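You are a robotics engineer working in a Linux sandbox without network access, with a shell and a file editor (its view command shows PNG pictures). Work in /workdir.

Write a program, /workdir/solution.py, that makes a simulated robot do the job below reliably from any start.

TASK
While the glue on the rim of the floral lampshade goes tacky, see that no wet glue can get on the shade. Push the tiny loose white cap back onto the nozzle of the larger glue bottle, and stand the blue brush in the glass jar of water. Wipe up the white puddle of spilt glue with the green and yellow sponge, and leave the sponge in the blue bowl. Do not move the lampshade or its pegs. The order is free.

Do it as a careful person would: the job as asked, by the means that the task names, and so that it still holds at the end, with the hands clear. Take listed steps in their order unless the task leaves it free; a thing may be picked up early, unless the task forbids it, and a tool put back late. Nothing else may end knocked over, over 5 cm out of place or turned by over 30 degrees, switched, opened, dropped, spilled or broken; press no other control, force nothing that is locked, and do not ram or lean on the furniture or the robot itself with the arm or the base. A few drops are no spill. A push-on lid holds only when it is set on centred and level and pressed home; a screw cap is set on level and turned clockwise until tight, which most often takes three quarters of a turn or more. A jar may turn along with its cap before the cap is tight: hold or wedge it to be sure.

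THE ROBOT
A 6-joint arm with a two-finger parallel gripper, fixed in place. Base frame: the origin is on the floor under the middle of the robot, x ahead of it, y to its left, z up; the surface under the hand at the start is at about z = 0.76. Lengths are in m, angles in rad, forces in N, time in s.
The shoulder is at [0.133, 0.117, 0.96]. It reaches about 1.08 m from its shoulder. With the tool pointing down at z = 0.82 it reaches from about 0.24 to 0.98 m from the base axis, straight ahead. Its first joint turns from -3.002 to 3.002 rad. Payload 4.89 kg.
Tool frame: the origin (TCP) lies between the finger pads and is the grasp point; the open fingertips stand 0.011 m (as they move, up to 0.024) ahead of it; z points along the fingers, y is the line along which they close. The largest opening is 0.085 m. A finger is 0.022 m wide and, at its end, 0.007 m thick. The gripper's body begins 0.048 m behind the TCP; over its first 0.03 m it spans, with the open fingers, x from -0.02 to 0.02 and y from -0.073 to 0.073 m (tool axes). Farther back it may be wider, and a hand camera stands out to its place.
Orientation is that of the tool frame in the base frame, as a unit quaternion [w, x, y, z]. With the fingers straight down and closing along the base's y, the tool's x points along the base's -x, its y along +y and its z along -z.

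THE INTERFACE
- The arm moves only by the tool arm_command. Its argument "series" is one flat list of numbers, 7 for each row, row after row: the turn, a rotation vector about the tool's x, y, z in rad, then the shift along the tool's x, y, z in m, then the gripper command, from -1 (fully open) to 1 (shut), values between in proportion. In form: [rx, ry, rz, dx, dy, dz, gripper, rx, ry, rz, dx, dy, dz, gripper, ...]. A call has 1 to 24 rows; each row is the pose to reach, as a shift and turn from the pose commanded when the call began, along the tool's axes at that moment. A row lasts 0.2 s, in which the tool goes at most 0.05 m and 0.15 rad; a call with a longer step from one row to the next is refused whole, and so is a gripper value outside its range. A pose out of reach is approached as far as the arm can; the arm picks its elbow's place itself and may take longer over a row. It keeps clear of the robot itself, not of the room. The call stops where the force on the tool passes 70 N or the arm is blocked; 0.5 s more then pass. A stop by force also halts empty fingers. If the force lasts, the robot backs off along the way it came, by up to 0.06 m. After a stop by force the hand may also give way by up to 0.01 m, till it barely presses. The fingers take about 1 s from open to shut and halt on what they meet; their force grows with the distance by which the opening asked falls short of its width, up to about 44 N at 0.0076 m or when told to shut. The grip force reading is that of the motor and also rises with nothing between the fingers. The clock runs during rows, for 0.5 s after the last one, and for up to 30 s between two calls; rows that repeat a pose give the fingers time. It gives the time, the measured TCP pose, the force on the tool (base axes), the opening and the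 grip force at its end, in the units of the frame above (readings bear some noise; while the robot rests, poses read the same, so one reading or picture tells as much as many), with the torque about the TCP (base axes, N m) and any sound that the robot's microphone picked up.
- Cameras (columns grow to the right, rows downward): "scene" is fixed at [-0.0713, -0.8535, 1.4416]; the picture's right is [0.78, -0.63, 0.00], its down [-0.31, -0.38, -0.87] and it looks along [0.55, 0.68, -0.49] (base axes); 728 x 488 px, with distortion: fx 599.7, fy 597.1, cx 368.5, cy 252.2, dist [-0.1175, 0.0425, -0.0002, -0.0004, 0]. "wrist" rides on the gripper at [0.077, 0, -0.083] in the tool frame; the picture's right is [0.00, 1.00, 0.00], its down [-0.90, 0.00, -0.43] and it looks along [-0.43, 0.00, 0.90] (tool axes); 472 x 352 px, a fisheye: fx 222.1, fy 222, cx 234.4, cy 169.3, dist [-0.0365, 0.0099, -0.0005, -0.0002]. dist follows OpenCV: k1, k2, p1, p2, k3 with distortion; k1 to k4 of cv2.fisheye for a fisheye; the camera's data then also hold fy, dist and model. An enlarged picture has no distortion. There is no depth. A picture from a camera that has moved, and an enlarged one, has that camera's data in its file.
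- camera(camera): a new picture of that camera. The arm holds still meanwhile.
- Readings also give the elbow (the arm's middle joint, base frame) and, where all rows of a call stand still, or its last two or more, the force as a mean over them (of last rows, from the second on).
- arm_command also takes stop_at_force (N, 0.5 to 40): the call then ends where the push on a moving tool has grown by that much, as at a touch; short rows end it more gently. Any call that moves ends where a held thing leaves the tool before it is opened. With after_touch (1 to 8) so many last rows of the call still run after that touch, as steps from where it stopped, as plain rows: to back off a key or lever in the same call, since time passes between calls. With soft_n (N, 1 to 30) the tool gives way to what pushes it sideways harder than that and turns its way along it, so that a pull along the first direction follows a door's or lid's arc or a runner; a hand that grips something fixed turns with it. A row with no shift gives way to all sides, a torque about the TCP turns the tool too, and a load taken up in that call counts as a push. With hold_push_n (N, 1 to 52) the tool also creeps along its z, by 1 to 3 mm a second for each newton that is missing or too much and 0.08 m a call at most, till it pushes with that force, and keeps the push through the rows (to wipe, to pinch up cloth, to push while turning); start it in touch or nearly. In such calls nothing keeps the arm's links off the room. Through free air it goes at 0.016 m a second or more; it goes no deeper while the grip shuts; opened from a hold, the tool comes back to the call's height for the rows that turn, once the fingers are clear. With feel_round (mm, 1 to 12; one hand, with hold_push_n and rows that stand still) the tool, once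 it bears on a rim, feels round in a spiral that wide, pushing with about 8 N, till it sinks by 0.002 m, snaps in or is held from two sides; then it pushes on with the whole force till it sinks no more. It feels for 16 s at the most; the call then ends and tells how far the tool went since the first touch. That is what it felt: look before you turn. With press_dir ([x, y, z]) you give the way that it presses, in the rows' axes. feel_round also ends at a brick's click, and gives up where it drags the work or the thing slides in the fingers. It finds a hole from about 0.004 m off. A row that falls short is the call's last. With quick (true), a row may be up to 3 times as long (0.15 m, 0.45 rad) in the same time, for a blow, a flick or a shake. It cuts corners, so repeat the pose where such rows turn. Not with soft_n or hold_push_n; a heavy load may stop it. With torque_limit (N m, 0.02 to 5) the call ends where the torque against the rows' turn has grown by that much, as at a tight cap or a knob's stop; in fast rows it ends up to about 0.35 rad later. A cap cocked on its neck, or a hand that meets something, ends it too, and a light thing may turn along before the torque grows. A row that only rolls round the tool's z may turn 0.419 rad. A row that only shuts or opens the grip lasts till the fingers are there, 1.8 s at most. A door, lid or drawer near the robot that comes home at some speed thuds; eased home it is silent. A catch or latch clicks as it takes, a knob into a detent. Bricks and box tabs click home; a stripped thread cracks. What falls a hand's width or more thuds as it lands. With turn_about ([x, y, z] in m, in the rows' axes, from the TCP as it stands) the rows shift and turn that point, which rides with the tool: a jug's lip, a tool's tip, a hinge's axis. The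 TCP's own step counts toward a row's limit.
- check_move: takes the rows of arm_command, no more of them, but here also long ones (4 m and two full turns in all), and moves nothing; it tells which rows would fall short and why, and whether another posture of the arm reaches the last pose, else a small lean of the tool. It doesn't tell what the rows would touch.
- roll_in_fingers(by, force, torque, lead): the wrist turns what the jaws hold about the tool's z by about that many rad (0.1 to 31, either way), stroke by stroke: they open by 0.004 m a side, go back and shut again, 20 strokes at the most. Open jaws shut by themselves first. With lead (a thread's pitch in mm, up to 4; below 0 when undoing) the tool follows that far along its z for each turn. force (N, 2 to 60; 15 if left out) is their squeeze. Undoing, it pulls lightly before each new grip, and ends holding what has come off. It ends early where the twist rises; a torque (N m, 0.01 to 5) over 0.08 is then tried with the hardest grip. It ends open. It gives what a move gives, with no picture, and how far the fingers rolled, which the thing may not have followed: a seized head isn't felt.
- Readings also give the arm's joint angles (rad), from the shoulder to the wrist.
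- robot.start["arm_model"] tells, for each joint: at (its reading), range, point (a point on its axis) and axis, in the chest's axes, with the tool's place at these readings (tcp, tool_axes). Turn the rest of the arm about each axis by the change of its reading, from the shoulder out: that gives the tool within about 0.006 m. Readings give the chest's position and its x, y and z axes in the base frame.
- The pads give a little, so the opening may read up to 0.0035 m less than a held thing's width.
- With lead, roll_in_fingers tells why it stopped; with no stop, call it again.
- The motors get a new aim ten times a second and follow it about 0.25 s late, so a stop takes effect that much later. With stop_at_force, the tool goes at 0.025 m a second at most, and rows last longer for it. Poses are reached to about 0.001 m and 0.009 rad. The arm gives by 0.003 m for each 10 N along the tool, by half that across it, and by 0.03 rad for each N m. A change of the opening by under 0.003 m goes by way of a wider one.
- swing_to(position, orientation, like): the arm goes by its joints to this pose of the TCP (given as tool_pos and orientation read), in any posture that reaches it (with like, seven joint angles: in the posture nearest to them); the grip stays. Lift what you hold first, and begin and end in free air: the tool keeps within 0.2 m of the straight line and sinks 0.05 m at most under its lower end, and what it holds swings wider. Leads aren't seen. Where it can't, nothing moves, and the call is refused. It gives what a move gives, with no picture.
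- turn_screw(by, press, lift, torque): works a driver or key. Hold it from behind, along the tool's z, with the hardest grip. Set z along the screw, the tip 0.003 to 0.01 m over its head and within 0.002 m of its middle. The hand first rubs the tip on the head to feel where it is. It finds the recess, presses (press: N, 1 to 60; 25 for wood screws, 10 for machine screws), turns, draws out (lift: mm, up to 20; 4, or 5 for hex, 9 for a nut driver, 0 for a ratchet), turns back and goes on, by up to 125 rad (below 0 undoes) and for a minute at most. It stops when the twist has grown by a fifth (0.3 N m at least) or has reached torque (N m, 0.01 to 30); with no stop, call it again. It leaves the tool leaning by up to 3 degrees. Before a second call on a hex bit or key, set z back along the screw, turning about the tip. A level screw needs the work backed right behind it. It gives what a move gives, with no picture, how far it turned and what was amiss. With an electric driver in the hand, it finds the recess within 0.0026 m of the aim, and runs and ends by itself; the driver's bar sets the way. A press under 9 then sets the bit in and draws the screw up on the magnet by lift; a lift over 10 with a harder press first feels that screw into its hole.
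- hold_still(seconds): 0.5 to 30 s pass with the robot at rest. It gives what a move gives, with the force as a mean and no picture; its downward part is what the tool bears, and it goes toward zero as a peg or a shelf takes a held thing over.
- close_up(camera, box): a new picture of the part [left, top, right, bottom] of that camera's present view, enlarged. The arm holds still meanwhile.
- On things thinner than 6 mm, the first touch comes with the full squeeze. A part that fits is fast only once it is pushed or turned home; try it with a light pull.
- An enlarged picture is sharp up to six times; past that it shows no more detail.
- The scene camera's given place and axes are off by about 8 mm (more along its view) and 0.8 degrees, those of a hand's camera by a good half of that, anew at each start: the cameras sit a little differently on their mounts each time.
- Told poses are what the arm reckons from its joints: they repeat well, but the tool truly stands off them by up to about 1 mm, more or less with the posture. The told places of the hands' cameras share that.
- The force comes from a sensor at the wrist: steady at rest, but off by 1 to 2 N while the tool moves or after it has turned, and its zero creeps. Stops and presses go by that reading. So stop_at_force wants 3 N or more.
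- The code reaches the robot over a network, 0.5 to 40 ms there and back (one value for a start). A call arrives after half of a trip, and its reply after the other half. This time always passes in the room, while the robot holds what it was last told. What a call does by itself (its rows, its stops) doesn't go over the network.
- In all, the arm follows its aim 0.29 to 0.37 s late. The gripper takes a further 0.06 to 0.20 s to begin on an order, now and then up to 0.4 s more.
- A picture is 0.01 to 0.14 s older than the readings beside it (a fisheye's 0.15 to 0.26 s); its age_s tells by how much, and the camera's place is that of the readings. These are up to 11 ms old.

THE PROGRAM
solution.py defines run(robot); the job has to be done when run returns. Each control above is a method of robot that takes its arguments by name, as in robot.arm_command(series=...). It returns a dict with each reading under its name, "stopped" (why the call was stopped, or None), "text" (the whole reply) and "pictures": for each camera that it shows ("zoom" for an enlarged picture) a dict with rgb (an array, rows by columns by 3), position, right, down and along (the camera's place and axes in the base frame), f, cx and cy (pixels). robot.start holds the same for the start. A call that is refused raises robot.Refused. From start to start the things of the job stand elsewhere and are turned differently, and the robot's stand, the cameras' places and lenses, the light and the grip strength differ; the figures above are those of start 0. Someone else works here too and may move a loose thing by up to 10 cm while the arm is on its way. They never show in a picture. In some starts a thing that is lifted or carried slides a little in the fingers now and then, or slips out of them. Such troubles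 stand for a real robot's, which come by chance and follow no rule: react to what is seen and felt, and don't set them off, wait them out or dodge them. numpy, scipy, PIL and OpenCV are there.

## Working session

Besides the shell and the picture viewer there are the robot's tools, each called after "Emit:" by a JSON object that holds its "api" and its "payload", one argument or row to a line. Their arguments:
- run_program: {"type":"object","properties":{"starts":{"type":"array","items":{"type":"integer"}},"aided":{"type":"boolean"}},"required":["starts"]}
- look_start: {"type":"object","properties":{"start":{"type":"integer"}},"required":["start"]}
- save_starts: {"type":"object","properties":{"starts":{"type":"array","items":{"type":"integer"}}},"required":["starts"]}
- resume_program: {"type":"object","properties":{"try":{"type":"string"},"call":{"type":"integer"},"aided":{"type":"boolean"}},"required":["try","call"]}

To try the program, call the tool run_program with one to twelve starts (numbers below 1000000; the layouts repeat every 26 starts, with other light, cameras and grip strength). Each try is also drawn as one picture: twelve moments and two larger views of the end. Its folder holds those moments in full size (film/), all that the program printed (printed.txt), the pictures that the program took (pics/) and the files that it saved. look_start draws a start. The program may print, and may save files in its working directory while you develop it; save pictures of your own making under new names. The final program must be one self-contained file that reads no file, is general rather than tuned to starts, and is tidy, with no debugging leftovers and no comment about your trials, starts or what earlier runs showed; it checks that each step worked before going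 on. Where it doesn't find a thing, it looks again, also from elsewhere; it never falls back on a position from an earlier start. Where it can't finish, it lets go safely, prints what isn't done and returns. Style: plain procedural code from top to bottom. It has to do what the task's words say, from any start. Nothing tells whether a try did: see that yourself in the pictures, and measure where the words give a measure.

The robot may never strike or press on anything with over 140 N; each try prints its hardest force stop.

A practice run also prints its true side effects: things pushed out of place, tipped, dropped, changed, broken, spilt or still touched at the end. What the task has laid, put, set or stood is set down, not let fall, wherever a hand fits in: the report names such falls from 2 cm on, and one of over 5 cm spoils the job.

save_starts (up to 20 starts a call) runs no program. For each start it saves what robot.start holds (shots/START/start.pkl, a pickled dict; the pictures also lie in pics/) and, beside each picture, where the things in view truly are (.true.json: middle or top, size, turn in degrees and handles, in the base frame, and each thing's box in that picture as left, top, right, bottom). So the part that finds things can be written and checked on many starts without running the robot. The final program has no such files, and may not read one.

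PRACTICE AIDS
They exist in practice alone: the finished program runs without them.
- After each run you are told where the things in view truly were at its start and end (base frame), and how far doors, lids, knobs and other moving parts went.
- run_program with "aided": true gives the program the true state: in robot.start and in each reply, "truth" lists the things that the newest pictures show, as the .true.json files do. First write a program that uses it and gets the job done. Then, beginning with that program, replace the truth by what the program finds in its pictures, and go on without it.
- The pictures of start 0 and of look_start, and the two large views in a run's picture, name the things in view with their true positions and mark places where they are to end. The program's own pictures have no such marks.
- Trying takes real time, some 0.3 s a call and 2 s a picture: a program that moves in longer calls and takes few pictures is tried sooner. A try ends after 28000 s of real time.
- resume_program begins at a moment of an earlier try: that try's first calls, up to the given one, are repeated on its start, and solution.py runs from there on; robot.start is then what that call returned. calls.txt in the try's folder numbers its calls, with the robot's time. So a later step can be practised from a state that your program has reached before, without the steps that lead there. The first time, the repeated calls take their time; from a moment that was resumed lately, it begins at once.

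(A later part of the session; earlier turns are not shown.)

```bash
cd /workdir; ls runs/034_start304 runs/034_start304/film; grep -rl "on the way" runs/034_start304 | head; grep -B8 -A14 "left the fingers" runs/034_start304/log.txt | cut -c1-175; for s in 304 305 306 307 294 309; do echo "== $s"; grep -E "brush_has_slid \(np.True|!!|glue_left [0-9]|refine.*False" runs/034_start$s/log.txt | cut -c1-150; done
```

```text
runs/034_start304:
calls.txt
data.pkl
film
film.png
log.txt
pics
printed.txt
solution.py

runs/034_start304/film:
00_0s.png
01_15s.png
02_34s.png
03_56s.png
04_75s.png
05_123s.png
06_154s.png
07_185s.png
08_217s.png
09_270s.png
10_317s.png
11_361s.png
runs/034_start304/solution.py
 251.9   #193 rows 2 [0.3785, -0.3988, 0.8012] F [0.0, 1.4, -1.1] w 0.0356 gf 0.1   q [-1.347, 0.564, 0.0, 1.789, 1.745, 1.197, 0.485] elbow [0.117, -0.22, 1.3188]
 252.9   #194 rows 11 [0.3784, -0.399, 0.7846] F [-0.5, -0.9, 1.0] w 0.036 gf 0.1 stopped in row 11: the force on the tool changed by as much as was asked; the commanded pose 
 256.7   #196 rows 1 [0.3775, -0.3994, 0.7857] F [-0.8, -0.2, -0.3] w 0.0356 gf 0.0   q [-1.349, 0.59, 0.0, 1.796, 1.782, 1.199, 0.485] elbow [0.1191, -0.2289, 1.3131]
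 257.5 > close_on brush 0.0 0.004 0.011
 257.5 > confirm brush 0.012
 258.5 refine brush 1 True [0.91]  pose [0.38, -0.4, 0.79, -1.95, 0.7] cpu 0.2
 258.5   #199 rows 1 [0.3776, -0.3994, 0.7856] F [-0.5, -0.3, 0.2] w 0.0076 gf 37.7   q [-1.349, 0.59, 0.0, 1.796, 1.782, 1.199, 0.485] elbow [0.1191, -0.2289, 1.3131]
 260.3   #200 rows 2 [0.3773, -0.3993, 0.8459] F [-0.8, -1.6, -0.2] w 0.0 gf 9.6   q [-1.349, 0.49, 0.0, 1.761, 1.649, 1.199, 0.487] elbow [0.111, -0.1929, 1.335]
 263.4 !! Setback: a move ended early: the thing has left the fingers
 263.4 > recover
 264.9 > let_go
 264.9   #204 rows 1 [0.3773, -0.3992, 0.8456] F [-0.6, -1.0, -0.7] w 0.03 gf 0.0   q [-1.349, 0.49, 0.0, 1.761, 1.648, 1.199, 0.485] elbow [0.111, -0.194, 1.335]
 266.3   #205 rows 1 [0.3773, -0.399, 0.8563] F [-0.6, -1.1, -0.7] w 0.03 gf 0.0   q [-1.349, 0.475, 0.0, 1.752, 1.623, 1.199, 0.485] elbow [0.1089, -0.188, 1.3379]
 267.1 > stand_brush
 267.1 > brush_in_jar
 267.1 > choose 0
 267.1 < choose [0.567, -0.244, 1.069, -1.833, -0.35] gap  cpu 0.0
 267.1   #207 rows 9 [0.5664, -0.2435, 1.0707] F [-2.1, -2.1, 1.6] w 0.03 gf 0.0   q [-0.546, 0.131, 0.0, 1.681, 1.915, 1.904, 1.269] elbow [0.111, -0.0229, 1.3812]
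 270.6 > choose 0
 270.6 < choose [0.533, -0.27, 1.069, 0.0, -0.35] gap  cpu 0.0
 270.6   #211 rows 15 [0.5335, -0.2695, 1.0699] F [1.2, 0.0, 1.6] w 0.03 gf 0.0   q [-0.892, -0.045, 0.0, 1.901, 2.082, 1.3, -0.864] elbow [0.0531, 0.0189, 1.3849]
 275.2 > choose 0
 275.2 < choose [0.567, -0.296, 1.069, 1.833, -0.35] gap  cpu 0.0
== 304
 176.1 < glue_left 0 cpu 0.2
 263.4 !! Setback: a move ended early: the thing has left the fingers
 329.9 < brush_has_slid (np.True_, [112.5, 0.0, 136.1], [-0.7, 0.0, -0.7]) cpu 0.1
 361.3 !! All done.
== 305
 180.0 < glue_left 0 cpu 0.4
 303.3 !! All done.
== 306
 175.8 < glue_left 0 cpu 0.2
 299.8 !! All done.
== 307
 176.4 < glue_left 0 cpu 0.2
 301.1 !! All done.
== 294
 175.7 < glue_left 0 cpu 0.2
 304.3 !! All done.
== 309
 176.9 < glue_left 0 cpu 0.2
 300.1 !! All done.
```

View /workdir/runs/034_start304/film.png

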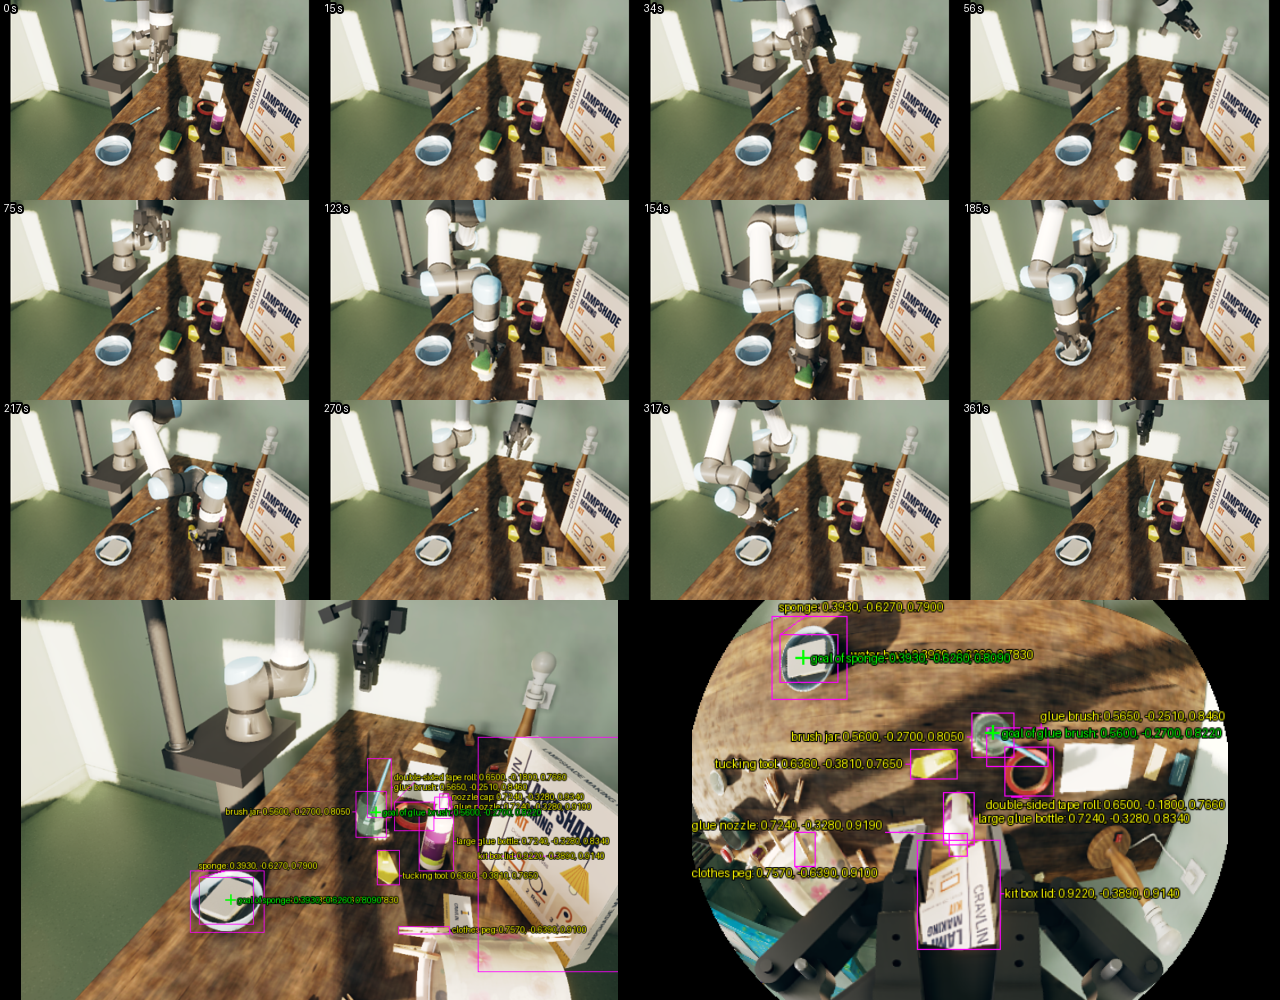

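```bash
cd /workdir && cat dev/build.sh && dev/build.sh final && wc -l solution.py && sed -n 1,330p solution.py
```

```text
#!/bin/bash
# dev/build.sh [final]
cd /workdir
cat src/*.py > solution.py
[ "$1" = final ] || cat dev/hooks.py >> solution.py
python3 -m py_compile solution.py && wc -l solution.py
1350 solution.py
1350 solution.py
"""Clears wet glue away from a lampshade: wipes up the puddle, caps the bottle and stands the brush in water.

A pose is (x, y, z, yaw, tilt): the fingers point down at tilt 0, and a positive tilt raises the hand camera.
A thing is known by its foot ('at') and its axis; the brush's foot is the tip of its bristles.
"""
from contextlib import suppress

import cv2
import numpy as np
from scipy import ndimage
from scipy.optimize import least_squares, minimize
from scipy.spatial import cKDTree
from scipy.spatial.transform import Rotation

TABLE = 0.76
WALL = 0.31
MIDDLE = (0.55, -0.33)
AREA = (0.12, 1.12, -1.05, 0.25)
WOOD = np.array([130, 102, 68])
UP = np.array([0.0, 0.0, 1.0])
WIDE = 0.085
EYE = np.array([0.077, 0.0, -0.083])
YAWS = np.radians(np.arange(-270, 181, 15))

# The hand's stops on its round over the table: x, y, yaw, tilt.
ROUND = [(0.60, -0.17, 0.0, 0.0), (0.56, -0.10, 0.4, -0.8), (0.40, -0.14, 0.0, 0.0), (0.38, -0.38, 0.0, 0.0),
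         (0.36, -0.66, 0.0, 0.0), (0.55, -0.58, 0.0, 0.0), (0.62, -0.52, -0.4, -0.5), (0.68, -0.36, 0.0, -0.5),
         (0.76, -0.22, -0.5, -0.5), (0.77, -0.08, -1.0, -0.3), (0.68, -0.16, 0.7, -0.8), (0.69, -0.39, -0.4, 0.0),
         (0.56, -0.36, 1.2, 0.0), (0.50, -0.46, -1.9, 0.0)]

# Profiles of the round things: height above the foot, radius.
SHAPES = {'bowl': [(0, 0.045), (0.025, 0.060), (0.046, 0.068)],
          'jar': [(0, 0.029), (0.004, 0.0325), (0.0735, 0.033), (0.080, 0.030), (0.090, 0.030)],
          'bottle': [(0, 0.024), (0.0055, 0.0265), (0.124, 0.0265), (0.136, 0.014), (0.138, 0.0145), (0.1535, 0.0145),
                     (0.154, 0.007), (0.160, 0.007), (0.181, 0.002)],
          'cap': [(0, 0.0077), (0.014, 0.0072), (0.026, 0.0035), (0.029, 0.002)],
          'brush': [(0, 0.0065), (0.043, 0.0068), (0.0485, 0.004), (0.130, 0.004), (0.185, 0.0028)]}

# Discs of colour by which round things are spotted: tint, height, radius, weight.
DISCS = {'bowl': [('blue', 0.044, 0.066, 0.4), ('pale', 0.044, 0.066, 0.6)],
         'jar': [('glass', 0.005, 0.032, 0.5), ('glass', 0.085, 0.032, 0.5)],
         'bottle': [('pale', 0.120, 0.025, 0.3), ('pale', 0.150, 0.014, 0.3), ('magenta', 0.060, 0.026, 0.2),
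                    ('pale', 0.005, 0.026, 0.2)],
         'cap': [('pale', 0.008, 0.007, 0.5), ('pale', 0.014, 0.007, 0.5)]}

GOOD_FIT = {'bowl': 0.5, 'jar': 0.42, 'bottle': 0.38, 'cap': 0.48, 'brush': 0.55}
FERRULE = 0.047
RESTS = {'cap': 0.0075, 'brush': 0.004}
PINCHED_AT = {'cap': (0.008,), 'brush': (0.128, 0.115, 0.142, 0.165, 0.08)}
RAISED_BY = {'cap': 0.045, 'brush': 0.11}
MAY_LEAN = {'cap': 0.02, 'brush': 0.18}

state = {}
things = {}


class Setback(Exception):
    """A step did not work; the message says which."""


class NoRoom(Setback):
    """The hand cannot get to any of the poses that would do."""


# ---------------------------------------------------------------- the hand and the arm

def unit(v):
    return v / np.maximum(np.linalg.norm(v, axis=-1, keepdims=True), 1e-9)


def wrap(angle):
    return (angle + np.pi) % (2 * np.pi) - np.pi


def heading(yaw):
    return np.stack([np.cos(yaw), np.sin(yaw), 0 * yaw], -1)


def combinations(*values):
    return np.stack(np.meshgrid(*values, indexing='ij'), -1).reshape(-1, len(values))


def axes(pose):
    """The tool's x, y and z as columns."""
    c, s, ct, st = np.cos(pose[..., 3]), np.sin(pose[..., 3]), np.cos(pose[..., 4]), np.sin(pose[..., 4])
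    rows = (-c * ct, -s, -c * st), (-s * ct, c, -s * st), (st, 0 * s, -ct)
    return np.stack([np.stack(row, -1) for row in rows], -2)


def pose_for(place, offset, yaw, tilt):
    """The poses that bring the point `offset` of the tool to `place`."""
    yaw, tilt = np.broadcast_arrays(yaw, tilt)
    pose = np.stack([0 * yaw, 0 * yaw, 0 * yaw, yaw, tilt], -1).astype(float)
    pose[..., :3] = place - (axes(pose) @ np.asarray(offset, float)[..., None])[..., 0]
    return pose


def shifted(pose, by):
    pose = np.array(pose, float)
    pose[..., :3] += by
    return pose


def fingertip(width):
    """How far the fingertips stand ahead of the TCP at this opening."""
    return 0.024 - 0.057 * (1 - np.cos(np.arcsin((width / 2 - 0.006) / 0.057)))


def hand_spheres(width):
    """Spheres (x, y, z, radius) in the tool frame that cover the hand; the last two are its camera."""
    tip, y = fingertip(width), width / 2
    side = [(x, y + 0.0035, tip - z, 0.0048) for x in (-0.007, 0, 0.007) for z in (0.0045, 0.013, 0.022, 0.031)]
    side += [(0, y + 0.010, tip - 0.044, 0.015), (0, y + 0.020, tip - 0.056, 0.015),
             (0, y / 2 + 0.038, tip / 2 - 0.062, 0.015), (0, 0.054 + y / 10, -0.072, 0.016),
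             (0, y / 2 + 0.010, tip / 2 - 0.062, 0.019), (0, 0.030, -0.085, 0.022)]
    body = [(0, 0, -0.068, 0.021), (0, 0, -0.105, 0.034), (0, 0, -0.135, 0.040), (0, 0, -0.170, 0.041),
            (0, 0, -0.205, 0.042), (-0.043, 0, -0.088, 0.018), (-0.043, 0, -0.110, 0.018),
            (0.052, 0, -0.115, 0.015), (0.083, 0, -0.095, 0.022)]
    return np.array(side + [(a, -b, c, r) for a, b, c, r in side] + body)


def load_spheres():
    """Spheres in the tool frame that cover what the hand holds."""
    held = state['held']
    if not held:
        return np.zeros((0, 4))
    if held['name'] == 'sponge':
        return combinations(held['at'][0] + np.array([-0.03, -0.01, 0.01, 0.03]), (-0.015, 0.015), (0.016,), (0.018,))
    height, radius = np.array(SHAPES[held['name']]).T
    steps = np.arange(0.004, height[-1], 0.007)
    return np.c_[held['at'] + np.outer(steps, held['axis']), np.interp(steps, height, radius)]


def measure_arm(start):
    """The lengths of the arm's links, from its model."""
    model = start['arm_model']
    real = [any(axis) for axis in model['axis']]
    point, side = np.array(model['point'])[real], np.array(model['axis'][1])
    flat = point - np.outer(point @ side, side)
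    outward = np.array(model['axis'][-2])
    centre = point[4] + outward * ((point[5] - point[4]) @ outward)
    return {'base': point[0] + start['chest position'], 'upper': np.linalg.norm(flat[2] - flat[1]),
            'fore': np.linalg.norm(flat[3] - flat[2]), 'offset': (point[4] - point[0]) @ side,
            'wrist': np.linalg.norm(centre - point[4]), 'hand': np.linalg.norm(model['tcp'] - centre),
            'roll': model['range'][-1][1]}


def arm_spheres(poses):
    """Centres of spheres that cover the elbow, the forearm and the wrist, and whether each pose is within reach."""
    arm, frame = state['arm'], axes(poses)
    centre = poses[:, :3] - arm['hand'] * frame[..., 2] - arm['base']
    radius = np.maximum(np.hypot(centre[:, 0], centre[:, 1]), 0.15)
    swing = np.arctan2(centre[:, 1], centre[:, 0]) - np.arcsin(arm['offset'] / radius)
    ahead, side = heading(swing), heading(swing + np.pi / 2)
    back = unit(np.cross(side, frame[..., 2]))
    joint = centre + arm['wrist'] * back
    wrist = joint - arm['offset'] * side
    span = np.linalg.norm(wrist, axis=1)
    bend = (span ** 2 + arm['upper'] ** 2 - arm['fore'] ** 2) / (2 * span * arm['upper'])
    rise = np.arctan2(wrist[:, 2], np.sum(wrist * ahead, 1)) + np.arccos(np.clip(bend, -1, 1))
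    elbow = arm['upper'] * (np.cos(rise)[:, None] * ahead + np.sin(rise)[:, None] * UP)
    roll = np.arctan2(-np.sum(back * frame[..., 1], 1), np.sum(back * frame[..., 0], 1))
    roll = swing - poses[:, 3] + wrap(roll - swing + poses[:, 3])
    reached = ((span < arm['upper'] + arm['fore'] - 0.012) & (span > 0.14) & (radius > 0.18)
               & (np.abs(roll) < arm['roll'] - 0.08) & (np.abs(np.sum(side * frame[..., 2], 1)) < 0.85))
    spheres = [elbow + 0.145 * side, elbow, (wrist + joint) / 2, joint, centre]
    spheres += [elbow + (wrist - elbow) * k for k in (0.4, 0.55, 0.7, 0.85, 1)]
    return np.stack(spheres, 1) + arm['base'], reached


# ---------------------------------------------------------------- moving

def note(reply):
    state['reply'] = reply
    state['heard'] += str(reply.get('heard') or '')
    return reply


def measured():
    """The pose that the arm reports, with its yaw counted on from the commanded one."""
    frame = Rotation.from_quat(np.roll(state['reply']['orientation'], -1)).as_matrix()
    yaw = state['pose'][3] + wrap(np.arctan2(-frame[0, 1], frame[1, 1]) - state['pose'][3])
    return np.r_[state['reply']['tool_pos'], yaw, np.arctan2(frame[2, 0], -frame[2, 2])], frame


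def line(start, end, step=0.04, turn=0.13):
    change = end - start
    count = int(np.ceil(max(np.linalg.norm(change[:3]) / step, np.linalg.norm(change[3:]) / turn, 1)))
    return start + change * np.linspace(0, 1, count + 1)[1:, None]


def rows(poses):
    turns = Rotation.from_matrix(state['frame'].T @ axes(poses)).as_rotvec()
    for i in range(1, len(turns)):
        if np.linalg.norm(turns[i] - turns[i - 1]) > np.pi:
            turns[i] -= 2 * np.pi * unit(turns[i])
    shifts = (poses[:, :3] - state['pose'][:3]) @ state['frame']
    return np.c_[turns, shifts, np.full(len(poses), 1 - 2 * state['opening'] / WIDE)].ravel().tolist()


def slipped():
    """Whether the thing that the hand took has left its fingers."""
    held, reply = state['held'], state['reply']
    return bool(held) and (reply['grip_width'] < held['least'] or reply['gripper_force'] < 2)


def follow(robot, poses, **options):
    """Runs through the poses, one to a row; returns why it stopped early, or None."""
    for first in range(0, len(poses), 24):
        part = poses[first:first + 24]
        reply = note(robot.arm_command(series=rows(part), **options))
        if slipped():
            note(robot.hold_still(seconds=0.5))  # a grip that has only given a little closes again
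        if reply['stopped'] or slipped() or np.linalg.norm(reply['tool_pos'] - part[-1, :3]) > 0.02:
            state['pose'] = part[np.argmin(np.linalg.norm(part[:, :3] - reply['tool_pos'], axis=1))]
            note(robot.hold_still(seconds=0.5))
            state['pose'], state['frame'] = measured()
            return 'the thing has left the fingers' if slipped() else reply['stopped'] or 'the pose is out of reach'
        state['pose'], state['frame'] = part[-1], axes(part[-1])
    return None


def move(robot, pose, step=0.04):
    stopped = follow(robot, line(state['pose'], pose, step))
    if stopped:
        raise Setback(f'a move ended early: {stopped}')


def touch(robot, pose, force, step=0.004):
    """Goes slowly towards the pose; tells whether it met something with this force on the way."""
    stopped = follow(robot, line(state['pose'], pose, step), stop_at_force=force)
    if stopped and 'force' not in stopped:
        raise Setback(f'a move ended early: {stopped}')
    return bool(stopped)


def set_fingers(robot, opening):
    """Opens or shuts the fingers; gives the width at which they came to rest."""
    if opening != state['opening']:
        state['opening'] = opening
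        follow(robot, state['pose'][None])
    return state['reply']['grip_width']


# ---------------------------------------------------------------- the hand camera

def camera_pose(pic, mount=None):
    """The camera's true place and axes: the told ones, corrected by how it sits on its mount."""
    mount = state['mount'] if mount is None else mount
    told = np.column_stack([pic['right'], pic['down'], pic['along']])
    return pic['position'] + told @ mount[:3], told @ Rotation.from_rotvec(mount[3:]).as_matrix()


def project(pic, points):
    eye, frame = camera_pose(pic)
    x, y, z = np.moveaxis((np.asarray(points) - eye) @ frame, -1, 0)
    if pic.get('model') == 'fisheye':
        r = np.hypot(x, y) + 1e-12
        angle = np.arctan2(r, z)
        scale = angle * np.polyval([*pic['dist'][::-1], 1], angle * angle) / r
    else:
        scale = 1 / np.maximum(z, 1e-6)
    return np.stack([pic['cx'] + pic['f'] * scale * x, pic['cy'] + pic.get('fy', pic['f']) * scale * y], -1) - 0.5


def rays(pic, pixels, mount=None):
    x, y = (pixels[..., 0] + 0.5 - pic['cx']) / pic['f'], (pixels[..., 1] + 0.5 - pic['cy']) / pic.get('fy', pic['f'])
    z = np.ones_like(x)
    if pic.get('model') == 'fisheye':
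        angle = r = np.hypot(x, y) + 1e-12
        for _ in range(4):
            angle = r / np.polyval([*pic['dist'][::-1], 1], angle * angle)
        z = r / np.tan(angle)
    eye, frame = camera_pose(pic, mount)
    return eye, unit(np.stack([x, y, z], -1) @ frame.T)


def on_table(pic, pixels, mount=None):
    eye, ray = rays(pic, pixels, mount)
    return eye + ray * ((TABLE - eye[2]) / np.minimum(ray[..., 2:], -1e-3))


def clear_view(pic, slack):
    """The pixels that show the room rather than the hand or the lens's black rim."""
    height, width = pic['rgb'].shape[:2]
    eye, ray = rays(pic, np.stack(np.meshgrid(np.arange(1.5, width, 4), np.arange(1.5, height, 4)), -1))
    clear = ray @ pic['along'] > np.cos(1.0)
    for *centre, radius in pic['hand']:
        towards = pic['pose'][:3] + axes(pic['pose']) @ centre - eye
        clear &= ray @ unit(towards) < np.cos(np.arcsin((radius + slack) / np.linalg.norm(towards)))
    return cv2.resize(clear.astype(np.uint8), (width, height), interpolation=cv2.INTER_NEAREST)


def prepare(pic):
    pic['gray'] = cv2.cvtColor(pic['rgb'], cv2.COLOR_RGB2GRAY).astype(np.float32)
    pic['clear'] = clear_view(pic, 0.003 if state['mount'].any() else 0.009)
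    return pic


def photo(robot):
    note(robot.hold_still(seconds=0.5))
    pic = robot.camera(camera='wrist')['pictures']['wrist']
    hand = np.vstack([hand_spheres(state['reply']['grip_width'])[:-2], load_spheres()])
    return prepare(dict(pic, pose=measured()[0], hand=hand))


def enlarge(robot, pic, points, margin):
    """A close-up of the part of the picture that shows these points."""
    pixels = project(pic, np.reshape(points, (-1, 3)))
    size = np.array(pic['rgb'].shape[1::-1])
    border = margin * pic['f'] / np.linalg.norm(np.reshape(points, (-1, 3)).mean(0) - pic['position'])
    half = np.clip(np.ptp(pixels, axis=0).max() / 2 + border, 30, 130)
    middle = np.clip((pixels.min(0) + pixels.max(0)) / 2, half + 1, size - half - 1)
    zoom = robot.close_up(camera='wrist', box=np.r_[middle - half, middle + half].tolist())['pictures']['zoom']
    return prepare(dict(zoom, pose=pic['pose'], hand=pic['hand']))


def grid(area, cell, z=TABLE):
    x, y = np.meshgrid(np.arange(*area[:2], cell), np.arange(*area[2:], cell), indexing='ij')
    return np.stack([x, y, np.full_like(x, z)], -1)


def around(point, reach):
    return point[0] - reach, point[0] + reach, point[1] - reach, point[1] + reach


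def sample(pic, image, points):
    """What the image shows at a 2-D array of points in space, and which of them are in clear view."""
    pixels = project(pic, points).astype(np.float32)
    return cv2.remap(image, pixels, None, cv2.INTER_LINEAR), cv2.remap(pic['clear'], pixels, None, cv2.INTER_NEAREST) > 0
```

```bash
cd /workdir && sed -n 330,760p solution.py
```

```text
    return cv2.remap(image, pixels, None, cv2.INTER_LINEAR), cv2.remap(pic['clear'], pixels, None, cv2.INTER_NEAREST) > 0


def calibrate(pics):
    """Finds how the camera sits on the hand by making its pictures of the table top agree."""
    cell = 0.002
    table = grid(AREA, cell)
    for levels in (3, 1, 0):
        tops = []
        for pic in pics:
            top, seen = sample(pic, pic['gray'], table)
            seen &= np.linalg.norm(table[..., :2] - pic['position'][:2], axis=-1) < 1.1 * (pic['position'][2] - TABLE)
            grain = cv2.GaussianBlur(top, (0, 0), 0.8) - cv2.GaussianBlur(top, (0, 0), 5)
            grain /= np.sqrt(cv2.GaussianBlur(grain * grain, (0, 0), 5) + 2)
            tops.append((np.clip(128 + 50 * grain, 0, 255).astype(np.uint8),
                         cv2.erode(seen.astype(np.uint8), np.ones((21, 21), np.uint8))))
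        pairs = []
        for i, j in zip(*np.triu_indices(len(pics), 1)):
            shared = tops[i][1] & tops[j][1]
            if shared.sum() < 12000 or np.linalg.norm(pics[i]['position'] - pics[j]['position']) > 0.3:
                continue
            here = cv2.goodFeaturesToTrack(tops[i][0], 100, 0.05, 12, mask=shared, blockSize=15)
            there, found, error = cv2.calcOpticalFlowPyrLK(tops[i][0], tops[j][0], here, None, maxLevel=levels)
            good = (found[:, 0] > 0) & (error[:, 0] < 28) & (np.linalg.norm(here - there, axis=-1)[:, 0] < 3 + 6 * levels)
            ends = [table[0, 0] + cell * np.c_[v[good, 0, ::-1], np.zeros(good.sum())] for v in (here, there)]
            pairs.append((pics[i], project(pics[i], ends[0]), pics[j], project(pics[j], ends[1])))

        def gaps(mount):
            apart = [(on_table(a, u, mount) - on_table(b, v, mount))[:, :2].ravel() for a, u, b, v in pairs]
            return np.concatenate(apart + [0.02 * mount])

        state['mount'] = least_squares(gaps, state['mount'], loss='cauchy', f_scale=0.0005 * (1 + levels),
                                       x_scale=0.005).x
    return np.median(np.abs(gaps(state['mount'])))


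# ---------------------------------------------------------------- what stands in the way

def depth_map(one, other):
    """Matches two pictures taken side by side; gives the first camera, its axes, its rays and their lengths."""
    left, right = sorted((one, other), key=lambda pic: pic['position'] @ one['right'])
    eye, second = camera_pose(left)[0], camera_pose(right)[0]
    across = unit(second - eye)
    ahead = unit(left['along'] - across * (left['along'] @ across))
    frame = np.column_stack([across, np.cross(ahead, across), ahead])
    most = 96
    sideways, downward = np.meshgrid(np.arange(-220 - most, 220) / 220, np.arange(-190, 190) / 220)
    ray = np.stack([np.sin(sideways), np.cos(sideways) * np.sin(downward), np.cos(sideways) * np.cos(downward)], -1) @ frame.T
    (a, seen_a), (b, seen_b) = sample(left, left['rgb'], eye + ray), sample(right, right['rgb'], second + ray)
    matcher = cv2.StereoSGBM_create(0, most, 5, P1=600, P2=3000, disp12MaxDiff=1, uniquenessRatio=12,
                                    speckleWindowSize=80, speckleRange=2, mode=cv2.STEREO_SGBM_MODE_HH)
    shift = matcher.compute(a * seen_a[..., None], b * seen_b[..., None]) / 16
    row, column = np.indices(shift.shape)
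    seen_a, seen_b = (ndimage.binary_erosion(seen, iterations=3) for seen in (seen_a, seen_b))
    good = (shift > 2) & seen_a & seen_b[row, np.clip(column - shift, 0, column.max()).astype(int)]
    length = np.linalg.norm(second - eye) * np.cos(sideways - shift / 220) / np.sin(np.maximum(shift, 1) / 220)
    return eye, frame, ray[:, most:], np.where(good, length, np.nan)[:, most:]


def raised_points(pics):
    """Points well above the table that several picture pairs agree on and that the others do not see through."""
    maps = [depth_map(a, b) for a, b in zip(pics[::2], pics[1::2])]
    points = np.concatenate([(eye + ray * length[..., None])[length < 0.6] for eye, _, ray, length in maps])
    points = points[np.all((points > (AREA[0], AREA[2], TABLE + 0.035)) & (points < (AREA[1], AREA[3], 1.3)), axis=1)]
    points = np.unique(np.round(points / 0.004), axis=0) * 0.004
    votes, doubts = np.zeros(len(points)), np.zeros(len(points))
    for eye, frame, _, length in maps:
        x, y, z = ((points - eye) @ frame).T
        far = np.sqrt(x * x + y * y + z * z)
        at = 190 + 220 * np.arctan2(y, z), 220 + 220 * np.arcsin(x / far)
        gap = (ndimage.map_coordinates(length, at, order=0, cval=np.nan) - far) / (0.003 + 0.045 * far ** 2)
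        votes += np.abs(gap) < 1
        doubts += gap > 2
    return points[(votes >= 2) & (votes > 2 * doubts)]


# ---------------------------------------------------------------- finding things by their colour

def balance_colours(pics):
    """Scales the colours so that the wooden table top has its usual brown whatever the light and the camera."""
    table = grid((0.3, 0.9, -0.8, 0.0), 0.008)
    wood = np.concatenate([colour[seen] for colour, seen in (sample(pic, pic['rgb'], table) for pic in pics)])
    state['gain'] = (WOOD / np.median(wood, axis=0)).astype(np.float32)


def tint(pic, name):
    """How strongly each pixel shows a tint: about 0 on wood in sun or shade, and 1 on a thing of that tint."""
    if name not in pic:
        r, g, b = np.moveaxis(cv2.GaussianBlur(pic['rgb'], (0, 0), 0.6) * state['gain'], -1, 0)
        pale, green, unclipped = b - 0.55 * r, g - np.maximum(r, b), pic['rgb'].min(axis=2) < 215
        pic.update(pale=(pale - 5) / 45, white=np.minimum(pale / 45, np.minimum(r, b) / 70 - 1.2) - 0.5,
                   green=(green - 2) / (0.1 * g + 5), magenta=unclipped * (np.minimum(r, b) - g) / 20,
                   blue=unclipped * np.minimum(b - r + 5, 2 * (b - g) + 20) / 25,
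                   gaudy=np.abs(g - 0.55 * r - 0.45 * b) / 50, aqua=(g - r) / 25,
                   glass=unclipped * np.min([(g - r + 8) / 15, (38 - green) / 10, (g - 40) / 25], axis=0))
        pic['foam'] = np.maximum(pic['pale'], pic['gaudy'])
        pic['handle'] = np.minimum(cv2.morphologyEx(pic['aqua'], cv2.MORPH_TOPHAT, np.ones((11, 11))), 2 * pic['aqua'])
    return pic[name]


def top_view(pics, name, cells, share=0.5, least=1):
    """A map of a tint on a level grid: the value that all but this share of the pictures reach, where `least` see it."""
    layers = []
    for pic in pics:
        value, seen = sample(pic, tint(pic, name), cells)
        offset = pic['position'] - cells
        steep = np.linalg.norm(offset[..., :2], axis=-1) < np.maximum(1.3 * offset[..., 2], 0.2)
        layers.append(np.where(seen & steep, np.clip(value, 0, 1), np.nan))
    layers, count = np.sort(layers, axis=0), np.isfinite(layers).sum(0)
    rank = (np.maximum(count - 1, 0) * share).astype(int)
    return np.where(count >= least, np.take_along_axis(layers, rank[None], 0)[0], np.float32(0))


def round_candidates(pics, name, area):
    """Places where the thing's discs of colour stand out against their surroundings, the likeliest first.

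    In a close search for the cap, whatever is known to be something else does not count.
    """
    cell, score = 0.002 if name == 'cap' else 0.004, []
    for colour, height, radius, weight in DISCS[name]:
        cells = grid(area, cell, TABLE + height)
        reach = int((radius + 0.016) / cell)
        far = cell * np.hypot(*np.mgrid[-reach:reach + 1, -reach:reach + 1])
        disc, ring = far < radius, (far > radius + 0.004) & (far < radius + 0.016)
        view = top_view(pics, colour, cells, 0.35)
        if name == 'cap' and area != AREA:
            view[busy_places().query(cells[..., :2], distance_upper_bound=0.01)[0] < 0.004] = 0
        beside = cv2.filter2D(view, -1, ring / ring.sum())
        if name == 'cap':
            beside = (beside + cv2.dilate(view, ring.astype(np.uint8))) / 2
        score.append(weight * (cv2.filter2D(view, -1, disc / disc.sum()) - beside))
    score = np.sum(score, axis=0)
    peaks = np.argwhere((score == ndimage.maximum_filter(score, 9)) & (score > 0.15))
    return sorted(((score[i, j], np.r_[cells[i, j, :2], TABLE]) for i, j in peaks), key=lambda peak: -peak[0])


def patches(pics, colour, height, area, cell=0.002):
    """The connected patches of a tint at this height: their points, middle, long direction, length and width."""
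    cells = grid(area, cell, TABLE + height)
    labels, _ = ndimage.label(top_view(pics, colour, cells) > 0.5, np.ones((3, 3)))
    for label, box in enumerate(ndimage.find_objects(labels), 1):
        points = cells[box][labels[box] == label]
        if len(points) >= 4:
            middle, sides, angle = cv2.minAreaRect(points[:, :2].astype(np.float32))
            yield {'points': points, 'area': len(points) * cell ** 2, 'at': np.r_[middle, TABLE],
                   'yaw': np.radians(angle + 90 * (sides[0] < sides[1])),
                   'length': max(sides) + cell, 'width': min(sides) + cell}


# ---------------------------------------------------------------- measuring round things by their outline

def rings(name, foot, axis=UP):
    """Circles about the thing's axis that give its shape."""
    height, radius = np.array(SHAPES[name]).T[..., None, None]
    across = unit(np.cross(axis, np.eye(3)[np.argmin(np.abs(axis))]))
    angle = np.linspace(0, 2 * np.pi, 32, endpoint=False)[:, None]
    return foot + height * axis + radius * (np.cos(angle) * across + np.sin(angle) * np.cross(axis, across))


def edges(pic, colour, blur):
    """As complex numbers: the way in which the tint grows at each pixel, and the doubled angle of any change in colour."""
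    if (colour, blur) not in pic:
        image = np.dstack([tint(pic, colour), np.sqrt(pic['rgb'] * state['gain']) / 6])
        down, right = np.gradient(cv2.GaussianBlur(image, (0, 0), blur), axis=(0, 1))
        slope, faint = right + 1j * down, (0.2 / blur) ** 2
        pic[colour, blur] = np.dstack([slope[..., 0] / np.sqrt(np.abs(slope[..., 0]) ** 2 + faint),
                                       np.sum(slope ** 2, 2) / (np.sum(np.abs(slope) ** 2, 2) + faint)]).astype(np.complex64)
    return pic[colour, blur]


def outline(pic, shape):
    """The pixels along the shape's outline that are in clear view, their inward normals, and their share."""
    corners = np.round(16 * np.clip(project(pic, shape), -999, 1999)).astype(np.int32)
    mask = np.zeros_like(pic['clear'])
    for pair in zip(corners, corners[1:]):
        cv2.fillConvexPoly(mask, cv2.convexHull(np.concatenate(pair)), 1, shift=4)
    contours = cv2.findContours(mask, cv2.RETR_EXTERNAL, cv2.CHAIN_APPROX_NONE)[0]
    contour = contours[0][:, 0] if contours else np.zeros((1, 2), int)
    normal = unit(np.roll(contour, -2, 0) - np.roll(contour, 2, 0))[:, ::-1] * (1, -1)
    shown = (pic['clear'][contour[:, 1], contour[:, 0]] > 0) & np.all((contour > 1) & (contour + 2 < mask.shape[::-1]), 1)
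    return contour[shown], normal[shown], shown.mean()


def support(pic, shape, colour, blur):
    """How well the edges in the picture follow the outline of a shape of this tint, from 0 to 1."""
    pixels, normal, share = outline(pic, shape)
    slopes = edges(pic, colour, blur)[pixels[:, 1], pixels[:, 0]]
    growing, changing = (slopes * (normal @ (1, -1j))[:, None] ** (1, 2)).real.T
    return np.mean(np.maximum(growing, -0.5 * growing) + changing) / 2 if share > 0.5 else 0.0


def fit_outline(pics, shape, colour, steps, rounds):
    """Adjusts the parameters of shape() from zero till its outline fits the pictures; gives them and how well it fits."""
    def misfit(values):
        return -np.mean([support(pic, shape(values), colour, blur) for pic, blur in zip(pics, blurs)])

    best, size = np.zeros(len(steps)), np.array(steps)
    middle = shape(best).mean((0, 1))
    for _ in range(rounds):
        blurs = [round(np.clip(0.5 * size[0] * pic['f'] / np.linalg.norm(middle - pic['position']), 1.5, 12))
                 for pic in pics]
        options = {'initial_simplex': np.vstack([best, best + np.diag(size)]), 'maxfev': 14 * len(best), 'xatol': 0, 'fatol': 0}
        best = minimize(misfit, best, method='Nelder-Mead', options=options).x
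        size /= 2
    return best, -misfit(best)


# ---------------------------------------------------------------- where each thing is

def stands(thing):
    return thing['axis'][2] > 0.999


def fit_round(pics, name, thing, rounds, aloft=False):
    """Shifts a round thing till it fits the pictures; turns it unless it stands, and lifts and tips it if it is aloft."""
    half = SHAPES[name][-1][0] / 2

    def moved(values):
        x, y, turn, z, tip = np.pad(values, (0, 5 - len(values)))
        axis = unit(Rotation.from_rotvec(turn / half * UP).apply(thing['axis']) + tip / half * UP)
        return {'at': thing['at'] + (x, y, z) + half * (thing['axis'] - axis), 'axis': axis}

    steps = np.full(5 if aloft else 2 if stands(thing) else 3, 0.0045)
    values, fit = fit_outline(pics, lambda values: rings(name, *moved(values).values()),
                              'aqua' if name == 'jar' else 'pale', steps, rounds)
    return dict(moved(values), fit=fit)


def fit_loose_cap(pics, cap):
    """A cap that has been dropped or pushed may stand, or lie any way round."""
    half = SHAPES['cap'][-1][0] / 2
    middle = (cap['at'] + half * cap['axis']) * (1, 1, 0) + TABLE * UP
    ways = [cap, {'at': middle, 'axis': UP}]
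    ways += [{'at': middle + RESTS['cap'] * UP - half * axis, 'axis': axis} for axis in heading(np.arange(6) * np.pi / 3)]
    return max((fit_round(pics, 'cap', way, 2) for way in ways), key=lambda way: way['fit'])


def spot_round(pics, name, area):
    """Likely places of a round thing, judged by colour and outline in several pictures."""
    for colour, foot in round_candidates(pics, name, area)[:5]:
        views = [pic for pic in pics if outline(pic, rings(name, foot))[2] > 0.7]
        views = sorted(views, key=lambda pic: np.linalg.norm(pic['position'] - foot))[:8]
        if views:
            views, thing = views[::1 + len(views) // 5], {'at': foot, 'axis': UP}
            thing = fit_loose_cap(views, thing) if name == 'cap' and name in state['last'] else fit_round(views, name, thing, 2)
            yield dict(thing, score=colour * thing['fit'] ** 2)


def spot_sponge(pics, area):
    """The sponge shows its green side. In a close search it may have tumbled and show its foam where the table was bare."""
    for colour in ['green'] if area == AREA else ['green', 'foam']:
        for patch in patches(pics, colour, 0.032, area):
            misfit = abs(patch['length'] - 0.091) + abs(patch['width'] - 0.062)
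            filled = patch['area'] / (patch['length'] * patch['width'])
            likely = colour == 'green' or busy_places(but='sponge').query(patch['at'][:2])[0] > 0.01
            if likely and misfit < 0.035 and filled > 0.75:
                yield {'at': patch['at'], 'axis': heading(patch['yaw']), 'score': -misfit - 0.02 * (colour == 'foam')}


def handle_in_space(pics, area, heights):
    """The middle and the direction of the longest thin blue line that all the pictures show; None if there is none."""
    cells = np.array([grid(area, 0.002, TABLE + height) for height in heights])
    points = cells[np.array([top_view(pics, 'handle', level, 0, 3) for level in cells]) > 0.45]
    best, longest = None, 8
    for a, b in np.random.default_rng(0).choice(points, (300, 2)) if len(points) else ():
        along = (points - a) @ unit(b - a)
        near = np.linalg.norm(points - a - np.outer(along, unit(b - a)), axis=1) < 0.005
        near &= np.abs(along - np.median(along[near])) < 0.09
        length = len(np.unique(along[near] // 0.005))
        if length > longest:
            best, longest = points[near], length
    return None if best is None else (best.mean(0), np.linalg.eigh(np.cov(best.T))[1][:, 2])


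def blue_lines(pics, area):
    """The middle, direction and tint of thin blue lines: flat on the table and, in a close search, also propped up."""
    for patch in patches(pics, 'blue', 0.005, area):
        if 0.06 < patch['length'] < 0.17 and patch['area'] < 0.016 * patch['length']:
            yield patch['points'].mean(0), np.linalg.eigh(np.cov(patch['points'].T))[1][:, 2], 'blue'
    propped = area != AREA and handle_in_space(pics, area, np.arange(-0.008, 0.18, 0.004))
    if propped and propped[0][2] > TABLE + 0.009:
        yield *propped, 'handle'


def spot_brush(pics, area):
    """The blue handle is a thin line; the bristles are at the end where a thin pale stretch carries it on."""
    along, across = np.arange(-0.17, 0.17, 0.002), np.array([-0.003, 0, 0.003, -0.017, 0.017])
    for middle, axis, colour in blue_lines(pics, area):
        for way in (axis, -axis):
            strip = middle + along[:, None, None] * way + across[:, None] * unit(np.cross(UP, way))
            pale, blue = top_view(pics, 'pale', strip), top_view(pics, colour, strip)[:, :3].max(1)
            head = pale[:, :3].max(1) - pale[:, 3:].mean(1) - blue
            fits = [head[i:i + 24].mean() + blue[i + 26:i + 90].mean() for i in range(len(along) - 90)]
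            if max(fits) > 1:
                yield {'at': middle + along[np.argmax(fits)] * way, 'axis': way, 'score': max(fits)}


def spot_puddle(pics, area):
    """The puddle is white from all sides and has bare wood round it, like paper, but it has no corners."""
    for patch in patches(pics, 'white', 0.0, area):
        hull = cv2.contourArea(cv2.convexHull(patch['points'][:, :2].astype(np.float32)))
        rounded = 1 - hull / (patch['length'] * patch['width'])
        if 0.002 < patch['area'] < 0.014 and patch['length'] < 2 * patch['width']:
            cells = grid(around(patch['at'], patch['length'] / 2 + 0.03), 0.002)
            far = cKDTree(patch['points']).query(cells)[0]
            flat = top_view(pics, 'white', cells, 0.2)[far < 0.002].mean()
            bare = np.maximum(top_view(pics, 'pale', cells, 0.7), top_view(pics, 'gaudy', cells, 0.7)) < 0.5
            if flat > 0.7 and bare[(far > 0.008) & (far < 0.022)].mean() > 0.65 and rounded > 0.15:
                yield {'at': patch['at'], 'glue': patch['points'], 'score': patch['area'] * rounded * flat}


def spot(pics, name, area=AREA):
    """Where the pictures suggest that the thing is, the likeliest place first."""
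    if name in DISCS:
        found = spot_round(pics, name, area)
    else:
        found = {'sponge': spot_sponge, 'brush': spot_brush, 'puddle': spot_puddle}[name](pics, area)
    return sorted(found, key=lambda thing: -thing['score'])


def surface(name):
    """Points on the thing where it is thought to be."""
    thing = things[name]
    if name == 'puddle':
        return thing['glue']
    if name == 'sponge':
        block = combinations(np.linspace(-0.045, 0.045, 12), np.linspace(-0.03, 0.03, 8), (0.008, 0.02, 0.032))
        return thing['at'] + block @ np.array([thing['axis'], np.cross(UP, thing['axis']), UP])
    shape = rings(name, thing['at'], thing['axis'])
    bands = [np.linspace(a, b, 2 + int(np.abs(b - a).max() / 0.008)) for a, b in zip(shape, shape[1:])]
    return np.concatenate(bands).reshape(-1, 3)


def ferrule_shift(pic, brush):
    """How far along the brush its blue handle begins from where it should; None if no such place shows."""
    along = np.arange(0, 0.1, 0.001)
    strip = brush['at'] + along[:, None, None] * brush['axis'] + np.zeros((1, 2, 3))
    blue = np.clip(sample(pic, tint(pic, 'blue'), strip)[0][:, 0], 0, 1)
    steps = [blue[i:i + 20].mean() - blue[i - 20:i].mean() for i in range(20, 80)]
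    return along[20 + np.argmax(steps)] - FERRULE if max(steps) > 0.25 else None


def refine(zooms, name):
    """Fits the thing to each close-up of it; keeps the result and says so if the fits are good and agree."""
    thing, places = things[name], []
    if name == 'sponge':
        found = spot(zooms, name, around(thing['at'], 0.1))
        thing.update(*found[:1])
        return bool(found)
    if name == 'cap' and len(zooms) > 1:
        thing = fit_loose_cap(zooms, thing)
    if name == 'brush' and len(zooms) > 1 and surface(name)[:, 2].max() > TABLE + 0.014:
        thing = fit_round(zooms, name, thing, 4, aloft=True)
    for zoom in zooms:
        found = fit_round([zoom], name, thing, 5)
        shift = ferrule_shift(zoom, found) if name == 'brush' else 0
        if found['fit'] < GOOD_FIT[name] or shift is None:
            return False
        places.append(found['at'] + shift * found['axis'])
    if np.linalg.norm(places[0] - places[-1]) > 0.008:
        return False
    things[name].update(at=np.mean(places, axis=0), axis=found['axis'])
    return True
# ---------------------------------------------------------------- keeping clear

def footprint(name):
    known = surface(name)[:, :2]
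    return np.linspace(known, known.mean(0), 8).reshape(-1, 2)


def busy_places(but=None):
    """A search tree of the places on the table where something is known to be."""
    known = [footprint(name) for name in things if name != but]
    return cKDTree(np.vstack([state['fixed'][:, :2], state['clutter'].data[:, :2], *known]))


def apart_from(name, points, gap):
    """The points that do not belong to this thing."""
    beside = cKDTree(footprint(name)).query(points[:, :2])[0] > gap
    return points[beside | (points[:, 2] > surface(name)[:, 2].max() + 0.04)]


def map_obstacles(pics):
    """Keeps what stands on the table apart from the things of the job: tall things as columns, low ones as clutter."""
    points, cells = raised_points(pics), grid(AREA, 0.003, TABLE + 0.008)
    low = cells[np.maximum(top_view(pics, 'pale', cells, 0.2), top_view(pics, 'gaudy', cells, 0.2)) > 0.5]
    for name in things:
        points, low = apart_from(name, points, 0.016), apart_from(name, low, 0.012)
    points = points[cKDTree(points).query(points, 16)[0][:, -1] < 0.014]
    columns, which = np.unique(np.round(points[:, :2] / 0.006), axis=0, return_inverse=True)
    tops = ndimage.maximum(points[:, 2], which.ravel(), np.arange(len(columns)))
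    state['fixed'] = np.array([(*xy * 0.006, z) for xy, top in zip(columns, tops) for z in np.arange(top, TABLE, -0.012)])
    state['clutter'] = cKDTree(low)


def clearance(poses, spheres, skip=(), down=False):
    """The smallest gap round the arm and the tool's spheres at each pose, or -1 where the pose is out of reach.

    With `down`, the fingers and their load are meant to come close to the table.
    """
    links, reached = arm_spheres(poses)
    gaps = np.full(len(poses), -1.0)
    poses, links = poses[reached], links[reached]
    centres = np.concatenate([poses[:, None, :3] + spheres[:, :3] @ np.swapaxes(axes(poses), 1, 2), links], axis=1)
    radii = np.r_[spheres[:, 3], np.full(links.shape[1], 0.058)]
    solid = cKDTree(np.vstack([state['fixed']] + [surface(name) for name in things if name not in ('puddle', *skip)]))
    gap = np.minimum(solid.query(centres, distance_upper_bound=0.09)[0], WALL - centres[..., 1])
    gap = np.minimum(gap - radii, 0.03)
    low = centres[..., 2] < TABLE + 0.05
    soft = np.full(gap.shape, 1.0)
    soft[low] = state['clutter'].query(centres[low], distance_upper_bound=0.05)[0]
    gap = np.minimum(gap, np.maximum(soft - radii, 0) + 0.01)
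    front = down & (np.r_[spheres[:, 2], np.full(links.shape[1], -1)] > -0.03)
    gaps[reached] = np.minimum(gap, centres[..., 2] - radii - TABLE + front).min(axis=1)
    return gaps


def tool_spheres():
    return np.vstack([hand_spheres(max(state['opening'], state['reply']['grip_width'])), load_spheres()])


def route(goal):
    """The shortest clear way to the pose: straight, or up, across and down, if need be by way of the table's middle."""
    start, spheres = state['pose'], tool_spheres()
    ways = [[start, goal]]
    for height in np.arange(max(start[2], goal[2]), 1.3, 0.03):
        first, second = ([np.r_[place, height, pose[3:]] for place in (pose[:2], 0.88 * pose[:2], (pose[:2] + MIDDLE) / 2)]
                         for pose in (start, goal))
        middle = [np.r_[MIDDLE, height, pose[3], 0] for pose in (start, goal)]
        ways += [[start, a, b, goal] for a in first for b in second]
        ways += [[start, a, *middle, second[0], goal] for a in first]
```

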